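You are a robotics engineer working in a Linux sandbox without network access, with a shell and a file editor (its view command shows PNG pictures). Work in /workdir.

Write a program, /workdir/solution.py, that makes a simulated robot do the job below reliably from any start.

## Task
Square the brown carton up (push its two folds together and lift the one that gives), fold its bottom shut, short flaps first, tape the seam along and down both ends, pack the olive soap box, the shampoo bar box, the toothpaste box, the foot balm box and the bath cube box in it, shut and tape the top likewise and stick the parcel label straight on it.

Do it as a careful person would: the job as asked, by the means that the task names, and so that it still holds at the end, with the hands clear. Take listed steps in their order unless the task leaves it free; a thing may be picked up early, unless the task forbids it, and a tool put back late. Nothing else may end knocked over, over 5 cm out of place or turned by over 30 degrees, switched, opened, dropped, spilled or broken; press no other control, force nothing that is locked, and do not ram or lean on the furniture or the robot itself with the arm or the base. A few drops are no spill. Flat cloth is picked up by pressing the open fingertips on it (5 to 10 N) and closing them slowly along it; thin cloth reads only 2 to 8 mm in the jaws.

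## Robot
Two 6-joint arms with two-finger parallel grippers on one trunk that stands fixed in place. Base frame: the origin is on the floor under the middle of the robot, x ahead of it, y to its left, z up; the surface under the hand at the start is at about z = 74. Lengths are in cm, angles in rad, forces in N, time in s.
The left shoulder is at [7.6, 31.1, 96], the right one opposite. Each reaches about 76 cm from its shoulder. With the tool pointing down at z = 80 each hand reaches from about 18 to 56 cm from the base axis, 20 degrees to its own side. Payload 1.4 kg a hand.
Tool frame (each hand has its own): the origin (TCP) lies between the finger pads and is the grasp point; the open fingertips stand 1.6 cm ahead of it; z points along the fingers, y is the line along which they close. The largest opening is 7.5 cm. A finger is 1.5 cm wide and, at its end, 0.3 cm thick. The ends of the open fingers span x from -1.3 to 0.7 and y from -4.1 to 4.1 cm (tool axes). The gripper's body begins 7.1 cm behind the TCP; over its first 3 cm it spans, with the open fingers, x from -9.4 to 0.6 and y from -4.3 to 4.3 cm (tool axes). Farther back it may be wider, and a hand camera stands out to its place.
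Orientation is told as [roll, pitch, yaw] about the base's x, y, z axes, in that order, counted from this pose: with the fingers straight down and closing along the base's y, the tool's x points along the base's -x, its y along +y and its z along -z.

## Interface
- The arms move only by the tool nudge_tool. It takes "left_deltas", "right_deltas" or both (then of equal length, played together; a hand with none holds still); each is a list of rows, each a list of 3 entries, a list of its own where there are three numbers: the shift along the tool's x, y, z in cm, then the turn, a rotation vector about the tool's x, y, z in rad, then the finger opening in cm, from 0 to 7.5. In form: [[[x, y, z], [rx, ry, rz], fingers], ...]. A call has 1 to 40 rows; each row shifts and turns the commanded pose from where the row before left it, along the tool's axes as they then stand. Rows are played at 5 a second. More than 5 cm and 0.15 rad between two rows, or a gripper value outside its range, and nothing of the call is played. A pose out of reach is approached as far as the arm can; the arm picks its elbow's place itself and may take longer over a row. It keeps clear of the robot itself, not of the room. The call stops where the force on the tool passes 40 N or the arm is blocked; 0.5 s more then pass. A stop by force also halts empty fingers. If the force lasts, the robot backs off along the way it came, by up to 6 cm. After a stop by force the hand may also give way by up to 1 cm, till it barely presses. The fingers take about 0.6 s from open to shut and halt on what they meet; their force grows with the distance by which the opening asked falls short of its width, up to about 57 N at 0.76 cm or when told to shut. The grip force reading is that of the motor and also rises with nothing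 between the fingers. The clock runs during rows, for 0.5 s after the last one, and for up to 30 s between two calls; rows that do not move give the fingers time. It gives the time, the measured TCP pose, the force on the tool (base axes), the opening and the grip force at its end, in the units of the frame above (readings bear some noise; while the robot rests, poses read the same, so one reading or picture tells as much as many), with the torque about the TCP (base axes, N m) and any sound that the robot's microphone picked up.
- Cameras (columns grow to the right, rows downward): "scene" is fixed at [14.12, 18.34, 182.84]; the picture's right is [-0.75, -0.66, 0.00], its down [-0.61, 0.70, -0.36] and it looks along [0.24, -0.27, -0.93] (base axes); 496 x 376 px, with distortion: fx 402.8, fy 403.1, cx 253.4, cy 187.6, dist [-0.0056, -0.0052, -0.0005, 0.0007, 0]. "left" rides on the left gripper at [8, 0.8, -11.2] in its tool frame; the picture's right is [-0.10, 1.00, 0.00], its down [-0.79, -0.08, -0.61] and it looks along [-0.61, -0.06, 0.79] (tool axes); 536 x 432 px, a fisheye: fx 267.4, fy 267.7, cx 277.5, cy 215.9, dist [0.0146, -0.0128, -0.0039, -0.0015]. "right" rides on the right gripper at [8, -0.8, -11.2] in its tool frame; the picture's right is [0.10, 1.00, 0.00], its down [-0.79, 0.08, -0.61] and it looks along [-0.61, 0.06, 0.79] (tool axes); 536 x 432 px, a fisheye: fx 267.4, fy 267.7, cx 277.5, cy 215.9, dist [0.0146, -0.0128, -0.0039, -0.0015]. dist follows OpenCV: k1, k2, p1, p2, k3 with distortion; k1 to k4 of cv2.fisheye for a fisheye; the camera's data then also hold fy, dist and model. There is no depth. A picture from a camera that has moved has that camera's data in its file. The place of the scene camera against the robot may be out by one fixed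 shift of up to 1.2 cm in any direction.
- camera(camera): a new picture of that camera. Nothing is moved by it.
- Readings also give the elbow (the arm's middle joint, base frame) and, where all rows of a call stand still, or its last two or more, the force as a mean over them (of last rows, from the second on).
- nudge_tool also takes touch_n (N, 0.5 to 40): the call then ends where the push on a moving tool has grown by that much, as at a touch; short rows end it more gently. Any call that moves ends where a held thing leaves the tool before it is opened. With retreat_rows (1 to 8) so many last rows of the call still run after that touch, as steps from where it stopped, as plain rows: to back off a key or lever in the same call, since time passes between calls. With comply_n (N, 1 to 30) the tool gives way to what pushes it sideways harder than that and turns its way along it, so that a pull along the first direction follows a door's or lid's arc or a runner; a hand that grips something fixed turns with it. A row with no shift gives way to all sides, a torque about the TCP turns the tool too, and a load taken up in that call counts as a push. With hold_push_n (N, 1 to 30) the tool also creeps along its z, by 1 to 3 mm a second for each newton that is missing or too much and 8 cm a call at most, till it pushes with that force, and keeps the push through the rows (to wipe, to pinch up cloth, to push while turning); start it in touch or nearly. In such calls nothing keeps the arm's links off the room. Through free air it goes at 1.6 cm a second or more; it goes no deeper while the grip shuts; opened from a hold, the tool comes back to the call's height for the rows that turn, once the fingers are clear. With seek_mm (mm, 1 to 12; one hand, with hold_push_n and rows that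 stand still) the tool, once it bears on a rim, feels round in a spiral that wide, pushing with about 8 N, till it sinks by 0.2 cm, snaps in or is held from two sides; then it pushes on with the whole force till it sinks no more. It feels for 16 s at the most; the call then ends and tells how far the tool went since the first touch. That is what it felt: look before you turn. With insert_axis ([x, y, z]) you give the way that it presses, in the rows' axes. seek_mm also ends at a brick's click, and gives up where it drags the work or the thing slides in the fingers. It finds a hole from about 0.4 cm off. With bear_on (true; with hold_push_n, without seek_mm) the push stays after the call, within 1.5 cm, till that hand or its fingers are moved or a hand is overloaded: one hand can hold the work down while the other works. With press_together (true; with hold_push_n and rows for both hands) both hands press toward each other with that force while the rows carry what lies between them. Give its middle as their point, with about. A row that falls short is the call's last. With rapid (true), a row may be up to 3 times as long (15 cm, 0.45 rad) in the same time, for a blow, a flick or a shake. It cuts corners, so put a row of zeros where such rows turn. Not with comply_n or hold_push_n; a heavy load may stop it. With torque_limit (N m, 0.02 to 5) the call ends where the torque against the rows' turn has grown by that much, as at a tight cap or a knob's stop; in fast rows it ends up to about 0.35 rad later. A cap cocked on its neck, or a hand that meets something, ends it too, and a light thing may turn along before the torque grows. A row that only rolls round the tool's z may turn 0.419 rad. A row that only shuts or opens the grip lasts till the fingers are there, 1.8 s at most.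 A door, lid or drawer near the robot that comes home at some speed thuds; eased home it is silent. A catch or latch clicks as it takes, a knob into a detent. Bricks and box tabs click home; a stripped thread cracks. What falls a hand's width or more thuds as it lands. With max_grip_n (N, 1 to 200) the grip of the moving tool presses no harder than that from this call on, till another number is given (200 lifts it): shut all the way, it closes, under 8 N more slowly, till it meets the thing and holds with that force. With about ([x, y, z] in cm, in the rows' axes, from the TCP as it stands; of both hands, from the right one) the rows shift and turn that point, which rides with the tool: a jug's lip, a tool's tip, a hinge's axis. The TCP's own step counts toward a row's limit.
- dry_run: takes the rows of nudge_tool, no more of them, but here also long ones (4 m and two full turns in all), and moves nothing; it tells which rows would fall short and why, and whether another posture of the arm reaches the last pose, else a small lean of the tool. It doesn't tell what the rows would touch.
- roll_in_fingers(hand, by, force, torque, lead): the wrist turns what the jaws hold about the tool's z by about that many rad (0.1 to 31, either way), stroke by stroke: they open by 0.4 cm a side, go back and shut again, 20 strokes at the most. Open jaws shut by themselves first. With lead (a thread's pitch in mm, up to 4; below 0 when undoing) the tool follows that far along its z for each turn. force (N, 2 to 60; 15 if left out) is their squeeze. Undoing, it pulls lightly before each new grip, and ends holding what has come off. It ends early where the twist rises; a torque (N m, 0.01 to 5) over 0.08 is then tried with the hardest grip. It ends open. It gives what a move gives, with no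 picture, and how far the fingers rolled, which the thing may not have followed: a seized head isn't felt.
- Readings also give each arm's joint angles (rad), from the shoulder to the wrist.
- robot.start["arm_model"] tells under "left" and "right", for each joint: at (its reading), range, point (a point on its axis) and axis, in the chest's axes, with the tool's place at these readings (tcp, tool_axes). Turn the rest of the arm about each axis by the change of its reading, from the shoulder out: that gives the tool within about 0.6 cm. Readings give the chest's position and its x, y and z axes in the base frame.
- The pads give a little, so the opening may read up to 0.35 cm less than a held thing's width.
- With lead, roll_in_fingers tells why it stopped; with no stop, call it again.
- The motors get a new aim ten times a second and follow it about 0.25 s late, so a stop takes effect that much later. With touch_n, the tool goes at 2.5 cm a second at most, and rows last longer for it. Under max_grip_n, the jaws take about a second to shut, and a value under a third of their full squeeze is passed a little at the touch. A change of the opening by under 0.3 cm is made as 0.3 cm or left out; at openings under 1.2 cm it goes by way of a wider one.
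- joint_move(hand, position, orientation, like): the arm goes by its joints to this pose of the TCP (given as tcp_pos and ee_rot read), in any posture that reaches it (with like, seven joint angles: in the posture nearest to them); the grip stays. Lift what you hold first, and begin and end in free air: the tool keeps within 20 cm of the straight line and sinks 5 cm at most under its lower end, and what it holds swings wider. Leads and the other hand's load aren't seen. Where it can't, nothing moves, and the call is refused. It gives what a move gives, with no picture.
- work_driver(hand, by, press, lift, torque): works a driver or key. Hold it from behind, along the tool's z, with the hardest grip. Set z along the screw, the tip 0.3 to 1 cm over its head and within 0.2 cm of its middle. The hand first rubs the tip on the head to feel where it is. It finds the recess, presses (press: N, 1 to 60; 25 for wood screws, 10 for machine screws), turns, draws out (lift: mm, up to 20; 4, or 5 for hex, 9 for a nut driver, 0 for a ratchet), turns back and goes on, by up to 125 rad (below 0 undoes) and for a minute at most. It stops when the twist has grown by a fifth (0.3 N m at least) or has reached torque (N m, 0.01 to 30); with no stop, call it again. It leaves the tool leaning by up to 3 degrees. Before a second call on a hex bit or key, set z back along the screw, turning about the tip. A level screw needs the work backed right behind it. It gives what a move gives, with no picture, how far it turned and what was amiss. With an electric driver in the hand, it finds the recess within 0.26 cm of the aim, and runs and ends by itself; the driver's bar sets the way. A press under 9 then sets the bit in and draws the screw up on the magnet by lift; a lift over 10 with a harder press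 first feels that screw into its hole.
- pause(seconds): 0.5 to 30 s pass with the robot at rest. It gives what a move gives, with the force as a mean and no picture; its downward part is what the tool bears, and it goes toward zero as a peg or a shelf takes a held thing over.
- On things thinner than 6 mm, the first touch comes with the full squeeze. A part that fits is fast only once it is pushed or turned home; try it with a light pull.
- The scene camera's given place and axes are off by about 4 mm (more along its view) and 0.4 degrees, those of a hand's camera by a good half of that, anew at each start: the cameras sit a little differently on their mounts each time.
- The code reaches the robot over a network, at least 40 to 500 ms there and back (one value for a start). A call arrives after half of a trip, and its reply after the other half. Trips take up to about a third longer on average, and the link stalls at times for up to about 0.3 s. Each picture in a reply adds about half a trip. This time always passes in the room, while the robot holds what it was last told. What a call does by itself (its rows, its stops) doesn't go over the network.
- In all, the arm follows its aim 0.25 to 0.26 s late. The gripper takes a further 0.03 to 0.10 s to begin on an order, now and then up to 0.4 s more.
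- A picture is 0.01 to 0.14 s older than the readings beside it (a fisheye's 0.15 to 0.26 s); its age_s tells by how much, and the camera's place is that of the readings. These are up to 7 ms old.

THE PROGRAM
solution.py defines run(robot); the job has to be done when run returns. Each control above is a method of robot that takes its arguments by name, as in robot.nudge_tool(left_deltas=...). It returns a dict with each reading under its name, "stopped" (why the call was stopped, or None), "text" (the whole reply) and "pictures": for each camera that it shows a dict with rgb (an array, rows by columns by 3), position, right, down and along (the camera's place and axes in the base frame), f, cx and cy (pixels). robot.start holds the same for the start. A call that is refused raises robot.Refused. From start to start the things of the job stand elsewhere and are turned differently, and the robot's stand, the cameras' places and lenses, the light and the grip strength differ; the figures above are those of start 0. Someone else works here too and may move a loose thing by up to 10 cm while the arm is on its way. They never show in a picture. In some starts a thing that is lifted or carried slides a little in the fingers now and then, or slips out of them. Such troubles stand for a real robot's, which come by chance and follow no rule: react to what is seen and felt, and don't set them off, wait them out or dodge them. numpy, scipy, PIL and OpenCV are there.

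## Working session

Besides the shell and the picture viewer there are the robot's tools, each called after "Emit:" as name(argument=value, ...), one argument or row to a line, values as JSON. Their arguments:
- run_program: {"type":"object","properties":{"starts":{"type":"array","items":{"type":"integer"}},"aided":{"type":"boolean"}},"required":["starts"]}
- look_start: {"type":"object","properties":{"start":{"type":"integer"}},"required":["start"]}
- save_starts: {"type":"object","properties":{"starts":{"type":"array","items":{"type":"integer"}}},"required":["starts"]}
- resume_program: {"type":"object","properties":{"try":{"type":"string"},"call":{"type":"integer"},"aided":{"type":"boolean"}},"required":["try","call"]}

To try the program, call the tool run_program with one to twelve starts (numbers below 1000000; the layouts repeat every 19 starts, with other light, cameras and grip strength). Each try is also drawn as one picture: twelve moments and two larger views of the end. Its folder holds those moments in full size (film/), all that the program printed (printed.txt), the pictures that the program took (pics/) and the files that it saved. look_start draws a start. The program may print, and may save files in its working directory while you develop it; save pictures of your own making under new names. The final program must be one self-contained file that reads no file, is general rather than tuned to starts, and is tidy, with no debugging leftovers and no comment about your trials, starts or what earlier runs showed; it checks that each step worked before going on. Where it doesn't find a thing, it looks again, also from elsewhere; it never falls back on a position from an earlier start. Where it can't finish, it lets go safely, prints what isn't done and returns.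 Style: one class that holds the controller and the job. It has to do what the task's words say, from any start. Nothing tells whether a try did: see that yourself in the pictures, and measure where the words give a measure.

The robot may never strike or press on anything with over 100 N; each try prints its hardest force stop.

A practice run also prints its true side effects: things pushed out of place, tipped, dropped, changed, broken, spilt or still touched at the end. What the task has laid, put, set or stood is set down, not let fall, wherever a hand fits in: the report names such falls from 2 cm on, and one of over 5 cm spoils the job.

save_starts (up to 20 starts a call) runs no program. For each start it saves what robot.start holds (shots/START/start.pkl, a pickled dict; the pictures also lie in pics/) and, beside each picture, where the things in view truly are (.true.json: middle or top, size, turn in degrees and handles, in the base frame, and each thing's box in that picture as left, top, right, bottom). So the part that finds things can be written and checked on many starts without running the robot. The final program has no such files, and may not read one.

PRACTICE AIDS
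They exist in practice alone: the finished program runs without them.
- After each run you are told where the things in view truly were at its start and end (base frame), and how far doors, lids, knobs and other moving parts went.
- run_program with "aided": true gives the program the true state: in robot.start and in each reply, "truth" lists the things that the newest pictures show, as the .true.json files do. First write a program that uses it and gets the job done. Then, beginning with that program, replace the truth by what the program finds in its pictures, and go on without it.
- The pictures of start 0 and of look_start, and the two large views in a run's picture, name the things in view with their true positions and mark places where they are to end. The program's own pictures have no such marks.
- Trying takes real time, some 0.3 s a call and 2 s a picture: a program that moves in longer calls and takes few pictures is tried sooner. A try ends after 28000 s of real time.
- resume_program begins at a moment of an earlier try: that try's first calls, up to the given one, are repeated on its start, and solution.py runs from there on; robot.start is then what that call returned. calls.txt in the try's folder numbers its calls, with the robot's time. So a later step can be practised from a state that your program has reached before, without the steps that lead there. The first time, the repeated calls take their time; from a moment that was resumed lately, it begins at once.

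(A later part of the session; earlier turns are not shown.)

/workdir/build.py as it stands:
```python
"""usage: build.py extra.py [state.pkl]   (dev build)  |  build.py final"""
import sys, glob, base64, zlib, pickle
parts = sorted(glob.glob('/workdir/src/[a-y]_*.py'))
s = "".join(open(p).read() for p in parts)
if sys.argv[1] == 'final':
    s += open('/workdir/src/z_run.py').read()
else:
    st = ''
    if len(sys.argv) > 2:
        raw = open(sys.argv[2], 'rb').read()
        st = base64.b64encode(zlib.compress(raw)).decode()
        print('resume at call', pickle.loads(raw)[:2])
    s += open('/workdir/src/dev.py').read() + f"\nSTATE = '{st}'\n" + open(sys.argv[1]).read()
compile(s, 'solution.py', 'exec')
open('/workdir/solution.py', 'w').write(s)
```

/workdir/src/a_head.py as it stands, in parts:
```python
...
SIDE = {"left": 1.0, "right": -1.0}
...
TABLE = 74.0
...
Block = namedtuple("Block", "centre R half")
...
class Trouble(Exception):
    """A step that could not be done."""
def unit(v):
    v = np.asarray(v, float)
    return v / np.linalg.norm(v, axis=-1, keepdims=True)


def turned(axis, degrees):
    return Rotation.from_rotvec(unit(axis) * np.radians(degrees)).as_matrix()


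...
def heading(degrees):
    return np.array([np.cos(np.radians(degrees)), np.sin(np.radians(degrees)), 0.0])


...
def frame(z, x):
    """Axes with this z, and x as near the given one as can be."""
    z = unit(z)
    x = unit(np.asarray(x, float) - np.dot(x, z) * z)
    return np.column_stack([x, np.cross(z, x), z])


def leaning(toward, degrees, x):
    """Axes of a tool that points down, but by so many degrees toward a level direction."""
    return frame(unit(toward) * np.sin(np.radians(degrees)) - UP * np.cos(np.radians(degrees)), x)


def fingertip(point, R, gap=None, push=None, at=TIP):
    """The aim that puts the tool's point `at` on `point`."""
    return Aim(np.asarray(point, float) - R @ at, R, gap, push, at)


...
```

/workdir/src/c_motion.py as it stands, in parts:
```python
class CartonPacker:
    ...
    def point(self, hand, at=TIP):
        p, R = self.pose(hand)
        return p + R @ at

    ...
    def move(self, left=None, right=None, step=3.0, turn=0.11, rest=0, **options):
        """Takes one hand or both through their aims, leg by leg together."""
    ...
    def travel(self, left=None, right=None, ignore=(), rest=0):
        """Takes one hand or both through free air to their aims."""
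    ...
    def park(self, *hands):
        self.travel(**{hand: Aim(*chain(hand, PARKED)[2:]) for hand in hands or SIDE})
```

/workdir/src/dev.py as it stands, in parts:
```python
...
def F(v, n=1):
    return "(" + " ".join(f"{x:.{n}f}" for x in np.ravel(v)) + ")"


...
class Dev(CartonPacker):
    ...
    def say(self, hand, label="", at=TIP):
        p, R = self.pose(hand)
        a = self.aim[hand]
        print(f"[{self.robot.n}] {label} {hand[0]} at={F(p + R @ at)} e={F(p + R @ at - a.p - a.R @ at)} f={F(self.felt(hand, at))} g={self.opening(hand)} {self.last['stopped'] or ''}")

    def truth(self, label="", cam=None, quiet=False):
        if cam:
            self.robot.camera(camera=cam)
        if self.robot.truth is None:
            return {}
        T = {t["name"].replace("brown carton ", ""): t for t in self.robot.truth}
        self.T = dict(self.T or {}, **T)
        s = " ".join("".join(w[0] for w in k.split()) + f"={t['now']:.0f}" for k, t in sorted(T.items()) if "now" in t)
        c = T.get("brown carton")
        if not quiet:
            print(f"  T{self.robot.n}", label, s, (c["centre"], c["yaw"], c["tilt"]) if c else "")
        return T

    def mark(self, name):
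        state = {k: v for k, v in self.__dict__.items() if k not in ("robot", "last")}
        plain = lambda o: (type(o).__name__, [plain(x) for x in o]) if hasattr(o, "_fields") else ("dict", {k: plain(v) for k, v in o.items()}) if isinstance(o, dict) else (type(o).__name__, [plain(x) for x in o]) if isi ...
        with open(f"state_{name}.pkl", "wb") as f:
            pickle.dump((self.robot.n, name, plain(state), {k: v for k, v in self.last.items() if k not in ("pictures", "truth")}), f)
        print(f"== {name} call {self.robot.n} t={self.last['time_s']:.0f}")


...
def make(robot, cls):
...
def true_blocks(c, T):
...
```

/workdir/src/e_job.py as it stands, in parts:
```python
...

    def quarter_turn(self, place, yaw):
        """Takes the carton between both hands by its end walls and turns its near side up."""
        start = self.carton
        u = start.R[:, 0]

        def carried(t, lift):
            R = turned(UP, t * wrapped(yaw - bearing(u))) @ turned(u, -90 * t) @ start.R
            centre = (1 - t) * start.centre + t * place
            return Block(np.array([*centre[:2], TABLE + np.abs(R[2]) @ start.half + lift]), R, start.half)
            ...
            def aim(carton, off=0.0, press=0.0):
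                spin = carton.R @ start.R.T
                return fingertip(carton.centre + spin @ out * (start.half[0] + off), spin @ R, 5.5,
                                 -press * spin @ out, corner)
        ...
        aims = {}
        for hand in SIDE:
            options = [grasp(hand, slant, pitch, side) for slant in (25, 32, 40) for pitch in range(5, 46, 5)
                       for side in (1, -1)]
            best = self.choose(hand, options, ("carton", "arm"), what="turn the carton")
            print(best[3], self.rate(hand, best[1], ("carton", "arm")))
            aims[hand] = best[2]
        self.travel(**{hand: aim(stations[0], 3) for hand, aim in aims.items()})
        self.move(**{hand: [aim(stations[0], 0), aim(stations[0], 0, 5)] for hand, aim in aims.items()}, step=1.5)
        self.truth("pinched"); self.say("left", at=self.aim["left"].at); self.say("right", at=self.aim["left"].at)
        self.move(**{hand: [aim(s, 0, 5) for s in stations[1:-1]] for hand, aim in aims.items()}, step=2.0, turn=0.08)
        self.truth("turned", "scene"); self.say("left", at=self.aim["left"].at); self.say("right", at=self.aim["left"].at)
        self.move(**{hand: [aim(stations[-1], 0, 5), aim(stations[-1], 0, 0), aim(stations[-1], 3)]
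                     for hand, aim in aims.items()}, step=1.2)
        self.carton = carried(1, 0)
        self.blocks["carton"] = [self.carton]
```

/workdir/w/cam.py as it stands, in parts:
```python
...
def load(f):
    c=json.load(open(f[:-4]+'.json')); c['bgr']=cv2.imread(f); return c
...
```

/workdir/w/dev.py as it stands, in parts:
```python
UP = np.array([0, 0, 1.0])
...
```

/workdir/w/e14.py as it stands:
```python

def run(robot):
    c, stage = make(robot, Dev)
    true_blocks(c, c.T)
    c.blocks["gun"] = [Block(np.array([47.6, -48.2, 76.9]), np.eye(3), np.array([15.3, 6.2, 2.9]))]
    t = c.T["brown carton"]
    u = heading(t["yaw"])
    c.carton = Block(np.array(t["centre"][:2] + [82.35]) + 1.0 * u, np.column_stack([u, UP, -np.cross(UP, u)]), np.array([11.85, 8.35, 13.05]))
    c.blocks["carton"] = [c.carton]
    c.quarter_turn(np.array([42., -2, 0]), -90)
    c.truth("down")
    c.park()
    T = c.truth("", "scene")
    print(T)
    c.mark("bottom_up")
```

View /workdir/runs/022_start17/film.png

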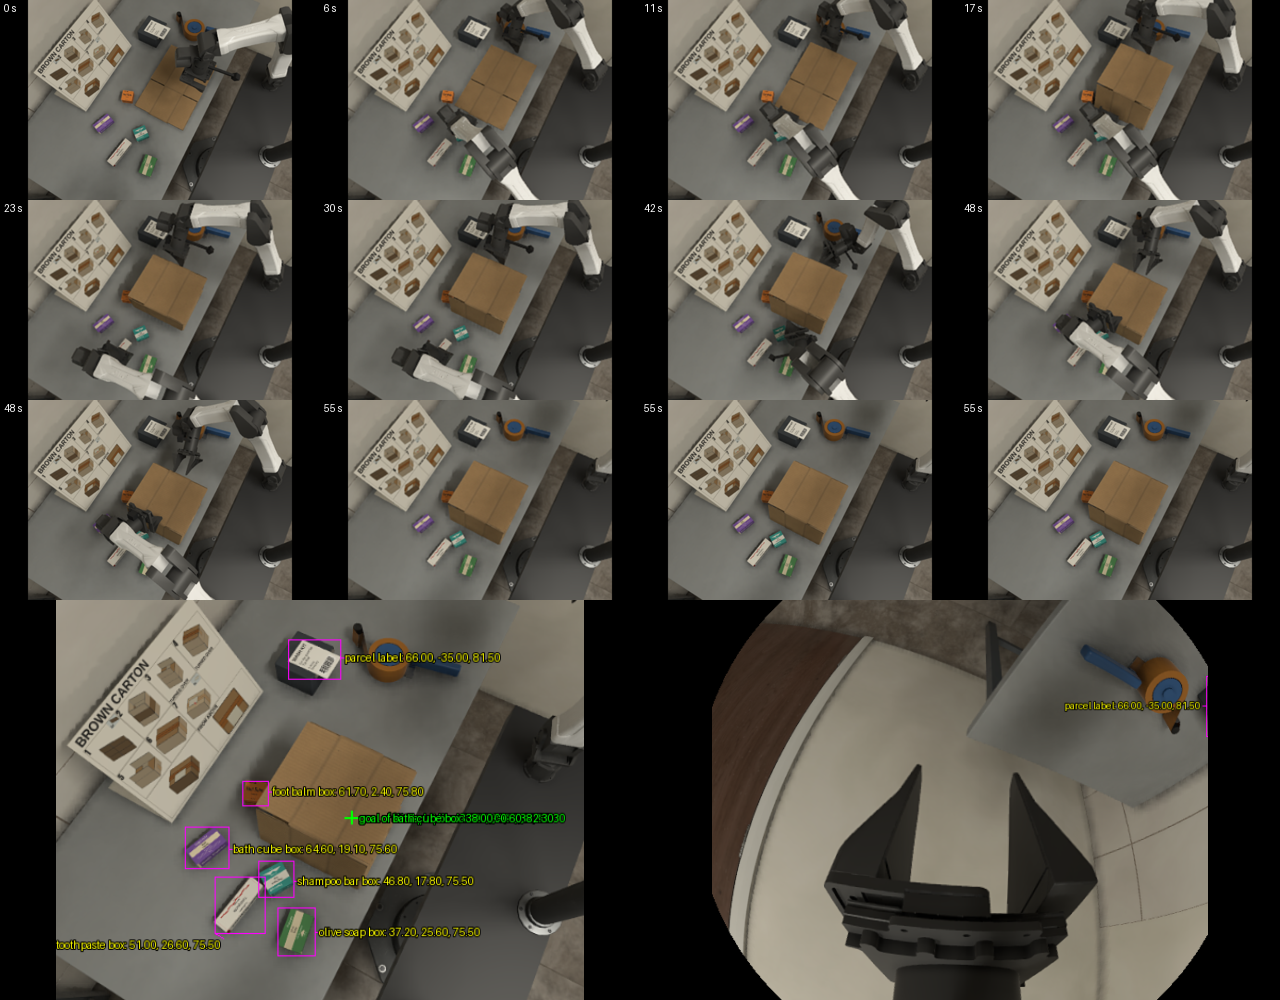

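```bash
cd /workdir; python3 - <<'E'
s=open('src/e_job.py').read()
s=s.replace('''        self.move(**{hand: [aim(s, 0, 5) for s in stations[1:-1]] for hand, aim in aims.items()}, step=2.0, turn=0.08)
''','''        for s in stations[1:-1]:
            self.move(**{hand: aim(s, 0, 5) for hand, aim in aims.items()}, step=2.0, turn=0.08)
            self.truth(""); self.say("left", at=self.aim["left"].at); self.say("right", at=self.aim["right"].at)
''')
open('src/e_job.py','w').write(s)
E
sed -i 's/    print(T)//; s/np.array(\[42., -2, 0\])/np.array([42., -6, 0])/' w/e14.py; python3 build.py w/e14.py runs/021_start17/state_squared.pkl
```

```text
resume at call (29, 'squared')
```

Emit:
resume_program(
  try="021_start17",
  call=29,
  aided=true,
)

```text
start 17: the program ran to its end; ended at 60 s after 14 calls; force stops 0; side effects: none; picture: runs/023_start17/film.png
truly, at the start (base frame, cm): brown carton middle [44.0, -7.0, 74.2], turned -90.0 degrees; olive soap box middle [37.2, 25.6, 75.5], turned -82.0 degrees; brown carton inside top [39.5, -7.0, 82.3], turned -90.0 degrees; shampoo bar box middle [47.0, 14.9, 75.5], turned 52.0 degrees; toothpaste box middle [51.0, 26.6, 75.5], turned 82.0 degrees; foot balm box middle [61.7, 2.4, 75.8], turned -160.0 degrees; bath cube box middle [64.6, 19.1, 75.6], turned -110.0 degrees; parcel label middle [66.0, -35.0, 81.5], turned -90.0 degrees; brown carton front bottom flap middle [34.9, -7.0, 74.2], turned to 0.0 degrees (shut 90.0, open 0.0); brown carton left bottom flap middle [35.3, -3.5, 74.8], turned to 0.0 degrees (shut 90.0, open 0.0); brown carton back bottom flap middle [34.9, -23.0, 75.1], turned to 0.0 degrees (shut 90.0, open 0.0); brown carton left wall middle [44.0, -3.5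, 74.8], turned to 2.0 degrees (shut 90.0, open 0.0); brown carton back wall middle [44.0, -23.0, 75.1], turned to 178.0 degrees (shut 90.0, open 0.0); brown carton front top flap middle [53.1, -7.0, 74.2], turned to 0.0 degrees (shut 90.0, open 0.0); brown carton left top flap middle [52.7, -3.5, 74.8], turned to 0.0 degrees (shut 90.0, open 0.0); brown carton back top flap middle [53.1, -23.0, 75.1], turned to 0.0 degrees (shut 90.0, open 0.0)
truly, at the end (base frame, cm): olive soap box middle [37.2, 25.6, 75.5], turned -82.0 degrees; brown carton inside top [38.5, 3.0, 82.3], turned -87.0 degrees; shampoo bar box middle [46.4, 18.9, 75.5], turned 66.0 degrees; toothpaste box middle [51.2, 27.1, 75.5], turned 81.0 degrees; foot balm box middle [61.7, 2.4, 75.8], turned -160.0 degrees; bath cube box middle [64.6, 19.1, 75.6], turned -110.0 degrees; parcel label middle [66.0, -35.0, 81.5], turned -90.0 degrees
truly, parts that move: brown carton front bottom flap turns from 90 (shut) to 0 (open) degrees: 0 at the start, 0 to 0.2 on the way, 0.2 at the end; brown carton left bottom flap turns from 90 (shut) to 0 (open) degrees: 0 at the start, 0 to 0 on the way, -0 at the end; brown carton back bottom flap turns from 90 (shut) to 0 (open) degrees: 0 at the start, 0 to 0 on the way, 0 at the end; brown carton left wall turns from 90 (shut) to 0 (open) degrees: 2 at the start, 2 to 91.1 on the way, 44.7 at the end; brown carton back wall turns from 90 (shut) to 0 (open) degrees: 178 at the start, 88.9 to 178 on the way, 135.3 at the end; brown carton front top flap turns from 90 (shut) to 0 (open) degrees: 0 at the start, 0 to 0.3 on the way, 0.3 at the end; brown carton left top flap turns from 90 (shut) to 0 (open) degrees: 0 at the start, 0 to 0 on the way, -0 at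 the end; brown carton back top flap turns from 90 (shut) to 0 (open) degrees: 0 at the start, 0 to 0 on the way, 0 at the end
(32, 35, 1) (np.float64(0.21364325128197037), np.float64(3.3825235969371503))
(40, 20, -1) (np.float64(0.19858102175299708), np.float64(2.4479798067458347))
  T31 pinched bbf=-0 btf=-0 bw=89 fbf=0 ftf=0 lbf=-0 ltf=-0 lw=91 rbf=-0 rtf=-0 
[31]  l at=(43.7 6.0 82.4) e=(-0.4 -0.2 0.1) f=(2.1 -5.9 -1.1) g=5.51 
[31]  r at=(46.1 -18.4 82.3) e=(-0.0 0.0 0.3) f=(0.4 5.3 -1.3) g=5.46 
  T32  bbf=-0 btf=-0 bw=89 fbf=0 ftf=0 lbf=-0 ltf=-0 lw=91 rbf=-0 rtf=-0 
[32]  l at=(43.6 6.1 82.8) e=(-0.5 -0.2 -0.6) f=(0.5 -4.2 0.2) g=5.51 
[32]  r at=(44.7 -17.4 83.2) e=(-0.2 0.1 -0.2) f=(0.1 5.0 -0.5) g=5.46 
  T33  bbf=0 btf=-0 bw=103 fbf=0 ftf=0 lbf=-0 ltf=-0 lw=77 rbf=-0 rtf=-0 
[33]  l at=(43.5 5.8 86.1) e=(-0.4 -0.4 -0.0) f=(-0.1 -3.5 0.1) g=5.51 
[33]  r at=(44.4 -17.3 86.0) e=(-0.2 0.2 -0.1) f=(-0.3 4.0 0.1) g=5.46 
  T34  bbf=0 btf=-0 bw=116 fbf=0 ftf=0 lbf=-0 ltf=-0 lw=64 rbf=-0 rtf=-0 
[34]  l at=(42.8 4.8 89.0) e=(-0.8 -1.4 0.5) f=(-0.9 0.3 1.0) g=5.51 
[34]  r at=(43.5 -16.8 88.5) e=(-0.7 0.8 -0.0) f=(-0.1 1.7 0.3) g=5.46 
  T35  bbf=0 btf=-0 bw=116 fbf=0 ftf=0 lbf=-0 ltf=-0 lw=64 rbf=-0 rtf=-0 
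[35]  l at=(42.6 4.7 91.0) e=(-0.7 -1.4 0.8) f=(0.5 -1.3 0.0) g=5.51 
[35]  r at=(43.1 -16.8 90.2) e=(-0.6 0.8 -0.0) f=(-0.9 0.9 0.3) g=5.46 
  T36  bbf=0 btf=0 bw=103 fbf=0 ftf=0 lbf=-0 ltf=-0 lw=77 rbf=0 rtf=-0 
[36]  l at=(42.4 4.7 92.1) e=(-0.6 -1.3 1.0) f=(0.2 -1.1 -0.3) g=5.51 
[36]  r at=(42.8 -16.8 91.7) e=(-0.5 0.9 0.5) f=(-0.5 1.4 0.1) g=5.46 
  T37  bbf=0 btf=0 bw=102 fbf=0 ftf=0 lbf=-0 ltf=-0 lw=78 rbf=0 rtf=-0 
[37]  l at=(42.2 4.5 92.3) e=(-0.5 -1.5 1.1) f=(-0.5 -0.1 -0.1) g=5.51 
[37]  r at=(42.4 -16.6 92.1) e=(-0.5 1.1 0.8) f=(-0.1 0.7 -0.6) g=5.46 
  T38  bbf=0 btf=0 bw=112 fbf=0 ftf=0 lbf=-0 ltf=-0 lw=68 rbf=0 rtf=-0 
[38]  l at=(42.0 4.3 91.6) e=(-0.3 -1.6 1.2) f=(0.3 -0.3 -0.5) g=5.51 
[38]  r at=(42.2 -16.6 91.3) e=(-0.2 1.1 0.8) f=(-0.5 0.1 -0.3) g=5.46 
  T39  bbf=0 btf=0 bw=123 fbf=0 ftf=0 lbf=-0 ltf=-0 lw=57 rbf=0 rtf=-0 
[39]  l at=(41.8 4.3 89.8) e=(-0.2 -1.5 0.9) f=(0.2 -0.3 0.0) g=5.51 
[39]  r at=(42.3 -16.8 90.4) e=(0.3 1.1 1.5) f=(-0.3 1.5 -2.0) g=5.46 
  T40 turned bbf=0 btf=0 bw=123 fbf=0 lbf=-0 ltf=-0 lw=57 
[40]  l at=(41.8 4.3 89.8) e=(-0.2 -1.5 0.9) f=(0.2 -0.3 0.0) g=5.51 
[40]  r at=(41.9 -17.7 89.2) e=(0.3 1.2 1.5) f=(-0.5 1.5 -2.1) g=5.46 
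  T41 down bbf=0 btf=0 bw=135 fbf=0 lbf=-0 ltf=-0 lw=45 
  T43   
== bottom_up call 43 t=60
```

```bash
cd /workdir; python3 - <<'E'
s=open('src/dev.py').read()
old=s[s.index('        s = " ".join("".join(w[0]'):s.index('        return T\n')]
new='''        W = {"".join(w[0] for w in k.split()): t["now"] for k, t in T.items() if "now" in t}
        wall = W.get("lw", W.get("rw", 180 - W.get("bw", 180)))
        s = f"wall={wall:.0f} " + " ".join(f"{k}={a:.0f}" for k, a in sorted(W.items()) if k[-1] == "f" and abs(a) > 0.6)
        c, i = T.get("brown carton"), T.get("inside")
        if not quiet:
            print(f"  T{self.robot.n}", label, s, (c["centre"], c["yaw"], c["tilt"]) if c else "", ("in", i["top"], i["yaw"]) if i and not c else "")
'''
s=s.replace(old,new)
open('src/dev.py','w').write(s)
E
cat > w/e15.py <<'E'

def run(robot):
    c, stage = make(robot, Dev)
    true_blocks(c, c.T)
    t = c.T["brown carton"]
    u = heading(t["yaw"]); v = np.cross(UP, u)
    o = np.array(t["centre"][:2] + [82.35]) + 1.0 * u
    c.blocks["carton"] = [Block(o, np.column_stack([u, UP, -v]), np.array([11.85, 8.35, 13.05]))]
    def A(hand, off, z, press, gap=0.0):
        out = -SIDE[hand] * u
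        R = frame(turned(u, -75) @ v * np.sin(np.radians(42)) - out * np.cos(np.radians(42)), -v)
        return fingertip(o + out * (11.85 + off) + z * UP, R, gap, -press * out)
    c.travel(**{h: A(h, 3, 0, 0) for h in SIDE})
    c.truth("", "left"); c.truth("", "right")
    for press in (4, 8):
        c.move(**{h: [A(h, 0.3, 0, 0), A(h, 0.3, 0, press)] for h in SIDE}, step=1.5)
        for z in (0, 2, 4, 0):
            c.move(**{h: A(h, 0.3, z, press) for h in SIDE}, step=1.0)
            T = c.truth(f"{press} {z}"); c.say("left"); c.say("right")
            print([(k, t["centre"]) for k, t in T.items() if "wall" in k])
        c.move(**{h: A(h, 2, 0, 0) for h in SIDE}, step=1.5)
E
python3 build.py w/e15.py runs/021_start17/state_squared.pkl
```

```text
resume at call (29, 'squared')
```

Emit:
resume_program(
  try="021_start17",
  call=29,
  aided=true,
)

```text
start 17: the program ran to its end; ended at 55 s after 15 calls; force stops 0; side effects: none; picture: runs/024_start17/film.png
truly, at the start (base frame, cm): brown carton middle [44.0, -7.0, 74.2], turned -90.0 degrees; olive soap box middle [37.2, 25.6, 75.5], turned -82.0 degrees; brown carton inside top [39.5, -7.0, 82.3], turned -90.0 degrees; shampoo bar box middle [47.0, 14.9, 75.5], turned 52.0 degrees; toothpaste box middle [51.0, 26.6, 75.5], turned 82.0 degrees; foot balm box middle [61.7, 2.4, 75.8], turned -160.0 degrees; bath cube box middle [64.6, 19.1, 75.6], turned -110.0 degrees; parcel label middle [66.0, -35.0, 81.5], turned -90.0 degrees; brown carton front bottom flap middle [34.9, -7.0, 74.2], turned to 0.0 degrees (shut 90.0, open 0.0); brown carton left bottom flap middle [35.3, -3.5, 74.8], turned to 0.0 degrees (shut 90.0, open 0.0); brown carton back bottom flap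 middle [34.9, -23.0, 75.1], turned to 0.0 degrees (shut 90.0, open 0.0); brown carton left wall middle [44.0, -3.5, 74.8], turned to 2.0 degrees (shut 90.0, open 0.0); brown carton back wall middle [44.0, -23.0, 75.1], turned to 178.0 degrees (shut 90.0, open 0.0); brown carton front top flap middle [53.1, -7.0, 74.2], turned to 0.0 degrees (shut 90.0, open 0.0); brown carton left top flap middle [52.7, -3.5, 74.8], turned to 0.0 degrees (shut 90.0, open 0.0); brown carton back top flap middle [53.1, -23.0, 75.1], turned to 0.0 degrees (shut 90.0, open 0.0)
truly, at the end (base frame, cm): brown carton middle [44.2, -0.9, 74.2], turned -89.0 degrees; olive soap box middle [37.2, 25.6, 75.5], turned -82.0 degrees; shampoo bar box middle [47.0, 15.0, 75.5], turned 53.0 degrees; toothpaste box middle [51.0, 26.6, 75.5], turned 82.0 degrees; foot balm box middle [61.7, 2.4, 75.8], turned -160.0 degrees; bath cube box middle [64.6, 19.1, 75.6], turned -110.0 degrees; parcel label middle [66.0, -35.0, 81.5], turned -90.0 degrees; brown carton left wall middle [44.1, 6.9, 81.4], turned to 60.7 degrees (shut 90.0, open 0.0); brown carton right wall middle [44.5, -16.5, 81.3], turned to 60.7 degrees (shut 90.0, open 0.0); brown carton left bottom flap middle [35.4, 6.7, 81.4], turned to -0.0 degrees (shut 90.0, open 0.0); brown carton right bottom flap middle [35.8, -16.6, 81.2], turned to -0.0 degrees (shut 90.0, open 0.0); brown carton right top flap middle [53.2, -16.3, 81.2], turned to -0.0 degrees (shut 90.0, open 0.0); brown carton left top flap middle [52.8, 7.0, 81.4], turned to -0.0 degrees (shut 90.0, open 0.0); brown carton back wall middle [44.4, -8.7, 88.5], turned to 119.3 degrees (shut 90.0, open 0.0); brown carton back bottom flap middle [35.2, -8.9, 88.5], turned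 to -0.0 degrees (shut 90.0, open 0.0); brown carton back top flap middle [53.5, -8.6, 88.5], turned to -0.0 degrees (shut 90.0, open 0.0)
truly, parts that move: brown carton front bottom flap turns from 90 (shut) to 0 (open) degrees: 0 at the start, 0 to 0 on the way, 0 at the end; brown carton left bottom flap turns from 90 (shut) to 0 (open) degrees: 0 at the start, 0 to 0 on the way, -0 at the end; brown carton back bottom flap turns from 90 (shut) to 0 (open) degrees: 0 at the start, 0 to 0 on the way, -0 at the end; brown carton left wall turns from 90 (shut) to 0 (open) degrees: 2 at the start, 2 to 82.5 on the way, 60.7 at the end; brown carton back wall turns from 90 (shut) to 0 (open) degrees: 178 at the start, 97.5 to 178 on the way, 119.3 at the end; brown carton front top flap turns from 90 (shut) to 0 (open) degrees: 0 at the start, 0 to 0 on the way, 0 at the end; brown carton left top flap turns from 90 (shut) to 0 (open) degrees: 0 at the start, 0 to 0 on the way, -0 at the end; brown carton back top flap turns from 90 (shut) to 0 (open) degrees: 0 at the start, 0 to 0 on the way, -0 at the end
  T31  wall=82   
  T32  wall=82   
  T34 4 0 wall=77   
[34]  l at=(44.0 6.1 82.9) e=(-0.1 -0.4 0.5) f=(0.2 -3.2 -0.9) g=0.0 
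[34]  r at=(44.5 -17.4 82.3) e=(-0.5 0.3 -0.1) f=(0.4 3.0 0.3) g=0.0 
[('right wall', [44.8, -17.2, 82.3]), ('left wall', [44.2, 6.1, 82.2]), ('back wall', [44.5, -7.3, 90.2])]
  T35 4 2 wall=73   
[35]  l at=(43.9 5.8 84.6) e=(-0.2 -0.7 0.3) f=(-0.5 -0.8 0.5) g=0.0 
[35]  r at=(44.5 -17.3 84.0) e=(-0.4 0.4 -0.3) f=(0.2 1.9 1.1) g=0.0 
[('right wall', [44.8, -17.1, 83.8]), ('left wall', [44.2, 6.2, 82.2]), ('back wall', [44.6, -7.2, 91.0])]
  T36 4 4 wall=70   
[36]  l at=(43.8 5.8 86.6) e=(-0.3 -0.8 0.3) f=(-0.4 -0.5 0.6) g=0.0 
[36]  r at=(44.3 -17.0 86.0) e=(-0.6 0.7 -0.3) f=(0.3 0.9 1.6) g=0.0 
[('right wall', [44.7, -16.7, 85.3]), ('left wall', [44.2, 6.5, 82.2]), ('back wall', [44.4, -6.7, 91.7])]
  T37 4 0 wall=60   
[37]  l at=(44.3 5.5 83.9) e=(0.1 -1.1 1.5) f=(0.2 -2.6 -1.9) g=0.0 
[37]  r at=(44.6 -17.1 82.6) e=(-0.4 0.7 0.3) f=(-0.1 2.0 0.2) g=0.0 
[('right wall', [44.9, -16.6, 82.0]), ('left wall', [44.4, 6.7, 81.5]), ('back wall', [44.7, -8.7, 89.0])]
  T40 8 0 wall=60   
[40]  l at=(43.7 5.9 82.9) e=(-0.4 -0.6 0.6) f=(0.6 -6.8 -0.6) g=0.0 
[40]  r at=(44.4 -17.1 82.4) e=(-0.5 0.7 0.0) f=(-0.1 5.7 0.7) g=0.0 
[('right wall', [44.7, -16.5, 81.3]), ('left wall', [44.3, 6.8, 81.6]), ('back wall', [44.6, -8.9, 88.6])]
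  T41 8 2 wall=60   
[41]  l at=(43.6 5.9 84.4) e=(-0.5 -0.6 0.1) f=(0.3 -5.3 0.5) g=0.0 
[41]  r at=(44.6 -17.1 84.2) e=(-0.4 0.7 -0.2) f=(-0.5 4.9 1.4) g=0.0 
[('right wall', [44.7, -16.6, 83.1]), ('left wall', [43.9, 6.8, 82.8]), ('back wall', [45.2, -8.7, 90.1])]
  T42 8 4 wall=60   ('in', [39.8, -1.0, 86.8], -87.0)
[42]  l at=(43.5 5.9 86.4) e=(-0.6 -0.6 0.1) f=(0.2 -5.2 0.6) g=0.0 
[42]  r at=(44.6 -17.0 86.1) e=(-0.4 0.7 -0.2) f=(-0.7 4.5 1.7) g=0.0 
[('right wall', [44.6, -16.5, 85.1]), ('left wall', [43.5, 6.8, 84.5]), ('back wall', [46.0, -8.6, 91.8])]
  T43 8 0 wall=58   
[43]  l at=(43.7 5.8 83.1) e=(-0.4 -0.8 0.8) f=(0.8 -7.0 -0.8) g=0.0 
[43]  r at=(44.8 -17.0 82.8) e=(-0.2 0.7 0.4) f=(-0.4 6.2 -0.0) g=0.0 
[('right wall', [45.0, -16.6, 82.0]), ('left wall', [44.2, 6.7, 81.6]), ('back wall', [44.9, -8.9, 88.9])]
```

```bash
cd /workdir; python3 - <<'E'
s=open('src/e_job.py').read()
s=s.replace(", 0, 5)",", 0, 10)")
s=s.replace('''            self.truth(""); self.say("left", at=self.aim["left"].at); self.say("right", at=self.aim["right"].at)
''','''            T = self.truth("", quiet=True); self.say("left", at=self.aim["left"].at); self.say("right", at=self.aim["right"].at)
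            print([(k, t["centre"], t["now"], t["axis"]) for k, t in T.items() if k in ("left wall", "right wall")])
''')
s=s.replace('''        self.move(**{hand: [aim(stations[0], 0), aim''','''        self.truth("", "left", True); self.truth("", "right", True)
        self.move(**{hand: [aim(stations[0], 0), aim''')
open('src/e_job.py','w').write(s)
E
python3 build.py w/e14.py runs/021_start17/state_squared.pkl
```

```text
resume at call (29, 'squared')
```

Emit:
resume_program(
  try="021_start17",
  call=29,
  aided=true,
)

```text
start 17: the program ran to its end; ended at 61 s after 16 calls; force stops 0; side effects: none; picture: runs/025_start17/film.png
truly, at the start (base frame, cm): brown carton middle [44.0, -7.0, 74.2], turned -90.0 degrees; olive soap box middle [37.2, 25.6, 75.5], turned -82.0 degrees; brown carton inside top [39.5, -7.0, 82.3], turned -90.0 degrees; shampoo bar box middle [47.0, 14.9, 75.5], turned 52.0 degrees; toothpaste box middle [51.0, 26.6, 75.5], turned 82.0 degrees; foot balm box middle [61.7, 2.4, 75.8], turned -160.0 degrees; bath cube box middle [64.6, 19.1, 75.6], turned -110.0 degrees; parcel label middle [66.0, -35.0, 81.5], turned -90.0 degrees; brown carton front bottom flap middle [34.9, -7.0, 74.2], turned to 0.0 degrees (shut 90.0, open 0.0); brown carton left bottom flap middle [35.3, -3.5, 74.8], turned to 0.0 degrees (shut 90.0, open 0.0); brown carton back bottom flap middle [34.9, -23.0, 75.1], turned to 0.0 degrees (shut 90.0, open 0.0); brown carton left wall middle [44.0, -3.5, 74.8], turned to 2.0 degrees (shut 90.0, open 0.0); brown carton back wall middle [44.0, -23.0, 75.1], turned to 178.0 degrees (shut 90.0, open 0.0); brown carton front top flap middle [53.1, -7.0, 74.2], turned to 0.0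 degrees (shut 90.0, open 0.0); brown carton left top flap middle [52.7, -3.5, 74.8], turned to 0.0 degrees (shut 90.0, open 0.0); brown carton back top flap middle [53.1, -23.0, 75.1], turned to 0.0 degrees (shut 90.0, open 0.0)
truly, at the end (base frame, cm): brown carton middle [40.0, -1.1, 74.2], turned -95.0 degrees; olive soap box middle [37.2, 25.6, 75.5], turned -82.0 degrees; shampoo bar box middle [47.0, 16.9, 75.5], turned 60.0 degrees; toothpaste box middle [51.0, 26.6, 75.5], turned 82.0 degrees; foot balm box middle [61.7, 2.4, 75.8], turned -160.0 degrees; bath cube box middle [64.6, 19.1, 75.6], turned -110.0 degrees; parcel label middle [66.0, -35.0, 81.5], turned -90.0 degrees
truly, parts that move: brown carton front bottom flap turns from 90 (shut) to 0 (open) degrees: 0 at the start, 0 to 0 on the way, 0 at the end; brown carton left bottom flap turns from 90 (shut) to 0 (open) degrees: 0 at the start, 0 to 0 on the way, -0 at the end; brown carton back bottom flap turns from 90 (shut) to 0 (open) degrees: 0 at the start, 0 to 0 on the way, 0 at the end; brown carton left wall turns from 90 (shut) to 0 (open) degrees: 2 at the start, 2 to 91.7 on the way, 91.7 at the end; brown carton back wall turns from 90 (shut) to 0 (open) degrees: 178 at the start, 88.4 to 178 on the way, 88.4 at the end; brown carton front top flap turns from 90 (shut) to 0 (open) degrees: 0 at the start, 0 to 0 on the way, 0 at the end; brown carton left top flap turns from 90 (shut) to 0 (open) degrees: 0 at the start, 0 to 0 on the way, -0 at the end; brown carton back top flap turns from 90 (shut) to 0 (open) degrees: 0 at the start, 0 to 0 on the way, 0 at the end
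0.2 0.2 0.3) f=(0.5 9.4 -1.2) g=5.47 
[34]  l at=(43.6 6.0 82.9) e=(-0.5 -0.2 -0.5) f=(1.2 -9.6 -0.4) g=5.51 
[34]  r at=(44.7 -17.2 83.1) e=(-0.3 0.2 -0.3) f=(-0.5 9.0 -0.2) g=5.47 
[('right wall', [44.6, -16.8, 82.7], 91.4, [-1.0, -0.03, 0.02]), ('left wall', [43.9, 6.5, 82.7], 91.4, [-1.0, -0.03, 0.02])]
[35]  l at=(42.6 4.0 87.3) e=(-1.3 -2.2 1.2) f=(0.5 -4.0 -0.5) g=5.51 
[35]  r at=(43.4 -15.8 86.1) e=(-1.3 1.7 -0.0) f=(-1.5 2.0 0.5) g=5.46 
[('left wall', [41.6, 5.4, 82.6], 53.6, [-0.96, -0.26, 0.05]), ('right wall', [47.6, -15.1, 92.0], 53.6, [-0.96, -0.26, 0.05])]
[36]  l at=(41.9 3.0 90.3) e=(-1.7 -3.2 1.8) f=(-0.5 0.5 0.7) g=5.51 
[36]  r at=(42.5 -15.5 88.9) e=(-1.8 2.0 0.4) f=(-0.4 1.1 0.2) g=5.46 
[('right wall', [46.0, -14.7, 92.4], 48.4, [-0.97, -0.25, 0.0]), ('left wall', [40.7, 5.5, 82.1], 48.4, [-0.97, -0.25, 0.0])]
[37]  l at=(41.9 3.0 92.3) e=(-1.3 -3.1 2.1) f=(-0.1 -0.4 0.1) g=5.51 
[37]  r at=(42.3 -15.6 90.8) e=(-1.5 2.0 0.6) f=(-0.3 1.0 0.1) g=5.46 
[('right wall', [45.2, -14.2, 90.5], 54.0, [-0.97, -0.23, 0.0]), ('left wall', [40.1, 7.0, 82.1], 54.0, [-0.97, -0.23, 0.0])]
[38]  l at=(41.8 3.0 93.3) e=(-1.1 -3.1 2.1) f=(-0.4 0.1 -0.1) g=5.51 
[38]  r at=(42.0 -15.4 92.4) e=(-1.3 2.3 1.3) f=(-0.7 0.2 -0.2) g=5.46 
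[('right wall', [41.9, -14.3, 82.3], 81.6, [-1.0, -0.09, 0.0]), ('left wall', [39.9, 9.0, 82.3], 81.6, [-1.0, -0.09, 0.0])]
[39]  l at=(41.7 2.9 93.3) e=(-1.0 -3.0 2.1) f=(-0.4 0.0 0.0) g=5.51 
[39]  r at=(41.9 -15.5 92.6) e=(-1.0 2.2 1.4) f=(-0.5 0.3 -0.5) g=5.46 
[('right wall', [41.9, -14.3, 82.3], 81.6, [-1.0, -0.09, 0.0]), ('left wall', [39.9, 9.0, 82.3], 81.6, [-1.0, -0.09, 0.0])]
[40]  l at=(41.7 2.8 92.7) e=(-0.6 -3.1 2.3) f=(-0.2 0.0 -0.5) g=5.51 
[40]  r at=(41.9 -15.6 92.0) e=(-0.6 2.2 1.6) f=(-0.2 0.4 -0.6) g=5.46 
[('right wall', [41.9, -14.6, 82.2], 79.1, [-1.0, -0.09, 0.0]), ('left wall', [39.9, 8.6, 82.3], 79.1, [-1.0, -0.09, 0.0])]
[41]  l at=(42.3 2.2 93.3) e=(0.3 -3.6 4.5) f=(-1.6 -0.3 -4.6) g=5.49 
[41]  r at=(42.3 -15.8 92.4) e=(0.3 2.1 3.5) f=(0.6 4.2 -5.1) g=5.45 
[('right wall', [42.0, -14.8, 82.2], 78.2, [-1.0, -0.09, 0.0]), ('left wall', [39.9, 8.5, 82.2], 78.2, [-1.0, -0.09, 0.0])]
  T42 turned wall=78  ([40.8, -1.5, 74.2], -85.0, 0) 
[42]  l at=(42.3 2.2 93.3) e=(0.3 -3.6 4.5) f=(-1.6 -0.3 -4.6) g=5.49 
[42]  r at=(41.9 -16.7 91.1) e=(0.3 2.2 3.4) f=(0.2 4.1 -5.4) g=5.45 
  T43 down wall=92  ([40.8, -1.5, 74.2], -85.0, 1) 
  T45  wall=0  ([40.0, -1.1, 74.2], -95.0, 0) 
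== bottom_up call 45 t=61
```

```bash
cd /workdir; python3 - <<'E'
s=open('src/e_job.py').read()
new='''    def square_up(self):
        """Pushes the two folds together, lifts the right one and bends the walls past square."""
        u = self.carton.R[:, 0]
        v = np.cross(UP, u)
        origin = np.array([*(self.carton.centre - 8.0 * u)[:2], TABLE])

        def prop(x, z, push=None):
            return fingertip(origin + x * u + z * UP, leaning(u, 30, -v), 0.0, push)

        def lifter(x, z, push=None, lean=18):
            return fingertip(origin + x * u + z * UP, leaning(-u, lean, -v), 0.0, push)

        def arc(angle, press, drive=3.0, radius=16.2):
            spoke = turned(v, -angle) @ u
            place = radius * spoke
            return lifter(11.5 + place @ u, 0.3 + place[2], -press * spoke + drive * np.cross(spoke, v))

        def bend(*steps):
            aims = [arc(*step) for step in steps]
            self.move(left=[prop(-11.8, 0, -(aim.push @ u) * u - 1.5 * UP) for aim in aims], right=aims, step=1.5)

        def span():
            return np.linalg.norm(self.point("left") - self.point("right"))

        self.travel(left=prop(-13.8, 4), right=lifter(29.8, 4))
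        for height, lean, force in ((0.72, 18, 24), (0.3, -12, 27), (0.85, 18, 27), (0.55, 18, 30), (0.0, -12, 30)):
            self.move(left=[prop(-13.5, 0.5), prop(-13.5, 0, -2 * UP)],
                      right=[lifter(29.5, 0.5, None, lean), lifter(29.5, 0, -2 * UP, lean)], step=1.5)
            z = self.point("right")[2] - TABLE + height
            asked = z + 0.5
            for _ in range(3 if height else 0):
                self.move(right=lifter(29.5, asked, None, lean))
                error = self.point("right")[2] - TABLE - z
                if abs(error) < 0.08:
                    break
                asked -= error
            self.move(left=[prop(-11.8, 0, -1.5 * UP), prop(-11.8, 0, 5 * u - 1.5 * UP)],
                      right=[lifter(27.8, z, None, lean), lifter(27.8, z, -5 * u, lean)], step=0.8)
            flat = span()
            origin = origin + ((self.point("left") - origin) @ u + 11.7) * u
            self.move(left=[prop(-11.8, 0, f * u - 1.5 * UP) for f in (12, force)],
                      right=[lifter(27.5, z + h, -f * unit(39 * u + h * UP), lean) for f, h in ((12, 2), (force, 3.5))],
                      step=1.5, rest=2)
            self.truth("pop")
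            bend((25, 16, 1.5), (40, 10, 2.5))
            print("span", flat, span())
            if span() < flat - 1.2:
                break
            self.move(left=[prop(-11.8, 0, 8 * u), prop(-11.8, 0, 4 * u), prop(-13.5, 1)],
                      right=[lifter(27.5, 4, -8 * u), lifter(27.8, 0.6, -4 * u), lifter(29.5, 1.5)], step=1.5)
        else:
            raise Trouble("the carton does not open")
        bend((55, 8), (70, 8), (84, 11))
        self.truth("84")
        self.move(left=[prop(-13, 0.5), prop(-16, 6), prop(-32, 14)])
        self.move(right=[arc(95, 10), arc(110, 8), arc(125, 6), arc(137, 4)], step=1.5)
        self.truth("over"); self.say("right")
        self.move(right=[arc(125, 0, 0, 17), arc(110, 0, 0, 17.5)], step=1.5)
        self.truth("110"); self.say("right")
        self.move(right=[arc(95, 0, 0, 18), arc(80, 0, 0, 20)], step=1.5)
        self.truth("80"); self.say("right")
        self.carton = Block(origin + 8.35 * UP, np.column_stack([u, UP, -v]), np.array([11.85, 8.35, 13.05]))
        self.blocks["carton"] = [self.carton]

    def quarter_turn('''
s=s.replace("    def quarter_turn(",new,1)
s=s.replace(", 0, 10)",", 0, 8)")
s=s.replace('''self.say("left", at=self.aim["left"].at); self.say("right", at=self.aim["right"].at)
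            print([(k, t["centre"], t["now"], t["axis"]) for k, t in T.items() if k in ("left wall", "right wall")])''','''
            print(F(self.point("left")), F(self.point("right")), [(t["centre"], t["now"]) for k, t in sorted(T.items()) if k in ("left wall", "right wall")])''')
open('src/e_job.py','w').write(s)
E
cat > w/e16.py <<'E'

def run(robot):
    c, stage = make(robot, Dev)
    T = c.truth(quiet=True)
    true_blocks(c, c.T)
    t = c.T["brown carton"]
    u = heading(t["yaw"])
    c.carton = Block(np.array(t["centre"][:2] + [74.6]) + 8.0 * u, turned(UP, t["yaw"]), np.array([19.5, 13.05, 0.65]))
    c.blocks["carton"] = [c.carton]
    c.square_up()
    c.mark("squared")
    c.quarter_turn(c.carton.centre, -90)
    c.truth("down")
    c.park()
    T = c.truth("", "scene")
    c.mark("bottom_up")
E
python3 build.py w/e16.py; python3 - <<'E'
import json
for s in range(19):
    T={t['name']:t for t in json.load(open(f'/workdir/shots/{s}/pics/000_scene.true.json'))['things']}
    print(s,[(T[n]['centre'][:2],T[n]['yaw']) if n in T else None for n in ('brown carton','blue tape gun','parcel label')])
E
```

```text
0 [([43.1, -16.4], -109.0), ([49.9, -55.6], -4.0), ([63.9, -34.3], -98.0)]
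1 [([27.8, -8.3], -92.0), None, ([58.7, -36.7], -84.0)]
2 [([44.0, 3.0], -90.0), None, ([66.0, -25.0], -90.0)]
3 [([28.8, -5.6], -66.0), ([36.2, -48.5], 22.0), ([59.5, -30.9], -114.0)]
4 [([34.8, -8.5], -82.0), None, ([61.6, -34.8], -91.0)]
5 [([44.0, -12.0], -90.0), ([47.9, -46.9], 16.0), ([72.4, -41.0], -62.0)]
6 [([47.4, -10.2], -113.0), None, ([72.0, -36.4], -106.0)]
7 [([34.0, -2.0], -90.0), None, ([56.0, -30.0], -90.0)]
8 [([29.3, -10.4], -76.0), None, ([64.8, -35.9], -63.0)]
9 [([43.5, -4.0], -92.0), None, ([69.4, -31.8], -66.0)]
10 [([49.0, -12.0], -90.0), None, ([71.0, -40.0], -90.0)]
11 [None, ([43.3, -39.1], 17.0), ([66.1, -27.1], -95.0)]
12 [([33.3, -0.6], -58.0), None, ([59.1, -32.8], -87.0)]
13 [([44.2, -6.5], -82.0), None, ([68.5, -32.9], -111.0)]
14 [([28.6, -7.9], -62.0), None, ([62.7, -35.2], -93.0)]
15 [([24.6, -18.1], -129.0), None, ([28.3, -47.1], -149.0)]
16 [None, None, ([74.5, -27.7], -102.0)]
17 [([44.0, -7.0], -90.0), None, ([66.0, -35.0], -90.0)]
18 [([29.0, -17.0], -90.0), None, ([51.0, -45.0], -90.0)]
```

Emit:
run_program(
  starts=[9],
  aided=true,
)

```text
start 9: the program ran to its end; ended at 54 s after 27 calls; force stops 0; side effects: none; picture: runs/026_start9/film.png
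truly, at the start (base frame, cm): brown carton middle [43.5, -4.0, 74.2], turned -92.0 degrees; olive soap box middle [64.8, 28.6, 75.5], turned 84.0 degrees; brown carton inside top [39.1, -3.8, 82.3], turned -92.0 degrees; shampoo bar box middle [45.2, 16.5, 75.5], turned 61.0 degrees; toothpaste box middle [48.1, 35.6, 75.5], turned -96.0 degrees; foot balm box middle [54.1, 23.3, 75.8], turned -109.0 degrees; bath cube box middle [32.2, 35.6, 75.6], turned 62.0 degrees; parcel label middle [69.4, -31.8, 81.5], turned -66.0 degrees; brown carton back bottom flap middle [33.8, -19.6, 75.1], turned to 0.0 degrees (shut 90.0, open 0.0); brown carton front bottom flap middle [34.4, -3.7, 74.2], turned to 0.0 degrees (shut 90.0, open 0.0); brown carton left bottom flap middle [34.9, -0.2, 74.8], turned to 0.0 degrees (shut 90.0, open 0.0); brown carton back wall middle [42.9, -20.0, 75.1], turned to 178.0 degrees (shut 90.0, open 0.0); brown carton left wall middle [43.7, -0.5, 74.8], turned to 2.0 degrees (shut 90.0, open 0.0); brown carton back top flap middle [52.1, -20.3, 75.1], turned to 0.0 degrees (shut 90.0, open 0.0); brown carton front top flap middle [52.6, -4.3, 74.2], turned to 0.0 degrees (shut 90.0, open 0.0); brown carton left top flap middle [52.4, -0.8, 74.8], turned to 0.0 degrees (shut 90.0, open 0.0)
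truly, at the end (base frame, cm): brown carton middle [41.6, 0.9, 75.7], turned -85.0 degrees; olive soap box middle [64.8, 28.6, 75.5], turned 84.0 degrees; brown carton inside top [37.2, -0.6, 83.8], turned -85.0 degrees; shampoo bar box middle [45.0, 16.2, 75.5], turned 56.0 degrees; toothpaste box middle [48.1, 35.6, 75.5], turned -96.0 degrees; foot balm box middle [54.1, 23.3, 75.8], turned -109.0 degrees; bath cube box middle [32.2, 35.6, 75.6], turned 62.0 degrees; parcel label middle [69.4, -31.8, 81.5], turned -66.0 degrees
truly, parts that move: brown carton back bottom flap turns from 90 (shut) to 0 (open) degrees: 0 at the start, 0 to 0 on the way, 0 at the end; brown carton front bottom flap turns from 90 (shut) to 0 (open) degrees: 0 at the start, 0 to 1 on the way, 0.6 at the end; brown carton left bottom flap turns from 90 (shut) to 0 (open) degrees: 0 at the start, 0 to 0.1 on the way, 0.1 at the end; brown carton back wall turns from 90 (shut) to 0 (open) degrees: 178 at the start, 101.5 to 178 on the way, 170.5 at the end; brown carton left wall turns from 90 (shut) to 0 (open) degrees: 2 at the start, 2 to 78.5 on the way, 9.5 at the end; brown carton back top flap turns from 90 (shut) to 0 (open) degrees: 0 at the start, 0 to 0 on the way, 0 at the end; brown carton front top flap turns from 90 (shut) to 0 (open) degrees: 0 at the start, 0 to 0.2 on the way, 0.2 at the end; brown carton left top flap turns from 90 (shut) to 0 (open) degrees: 0 at the start, 0 to 0.1 on the way, 0.1 at the end
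  T5 pop wall=15  ([43.7, -3.7, 74.2], -93.0, 0) 
span 38.00353545751416 35.813867881427356
  T7 84 wall=78  ([43.8, -3.9, 74.3], -93.0, 0) 
  T9 over wall=19 fbf=1 ([43.6, 5.7, 76.0], -90.0, 9) 
[9]  r at=(42.9 -5.7 83.7) e=(-0.6 -1.5 -1.7) f=(0.1 0.3 -0.7) g=0.0 
  T10 110 wall=19 fbf=1 ([43.6, 5.7, 76.0], -90.0, 9) 
[10]  r at=(43.4 -9.9 90.5) e=(0.1 0.1 -0.3) f=(-0.1 -0.3 1.1) g=0.0 
  T11 80 wall=19 fbf=1 ([43.6, 5.7, 76.0], -90.0, 9) 
[11]  r at=(43.0 -19.6 93.5) e=(0.0 -0.1 -0.5) f=(0.2 -0.2 1.7) g=0.0 
== squared call 11 t=25
(32, 30, 1) (np.float64(0.20485537726484537), np.float64(2.32259205663526))
(32, 20, -1) (np.float64(0.19352101306696334), np.float64(1.956879974531148))
  T15 pinched wall=10  ([41.6, 0.9, 75.7], -85.0, 8) 
[15]  l at=(42.2 5.0 83.5) e=(-1.7 -2.3 1.2) f=(1.1 -1.9 -0.8) g=5.54 
[15]  r at=(43.2 -15.7 82.1) e=(-1.2 1.6 0.2) f=(-0.1 0.5 -0.1) g=5.47 
(43.0 5.3 84.1) (42.3 -15.2 83.1) [([41.3, 4.2, 77.9], 9.5)]
(42.6 5.2 86.6) (42.2 -15.2 85.7) [([41.3, 4.2, 77.9], 9.5)]
(42.6 5.1 89.1) (42.4 -15.2 88.2) [([41.3, 4.2, 77.9], 9.5)]
(42.8 5.1 91.1) (42.3 -15.2 89.9) [([41.3, 4.2, 77.9], 9.5)]
(42.8 5.2 92.0) (42.6 -15.4 91.1) [([41.3, 4.2, 77.9], 9.5)]
(42.8 5.1 92.2) (42.7 -15.3 91.3) [([41.3, 4.2, 77.9], 9.5)]
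(42.8 5.1 91.4) (42.9 -15.3 90.5) [([41.3, 4.2, 77.9], 9.5)]
(42.8 5.1 89.8) (43.0 -15.3 89.1) [([41.3, 4.2, 77.9], 9.5)]
  T24 turned wall=10  ([41.6, 0.9, 75.7], -85.0, 8) 
[24]  l at=(43.1 4.7 90.5) e=(-0.3 -2.6 1.6) f=(-0.0 -0.1 -0.0) g=5.54 
[24]  r at=(42.7 -15.7 88.4) e=(-0.3 1.6 0.8) f=(-0.1 0.8 -0.3) g=5.47 
  T25 down wall=10  ([41.6, 0.9, 75.7], -85.0, 8) 
  T27  wall=0  ([41.6, 0.9, 75.7], -85.0, 8) 
== bottom_up call 27 t=53
```

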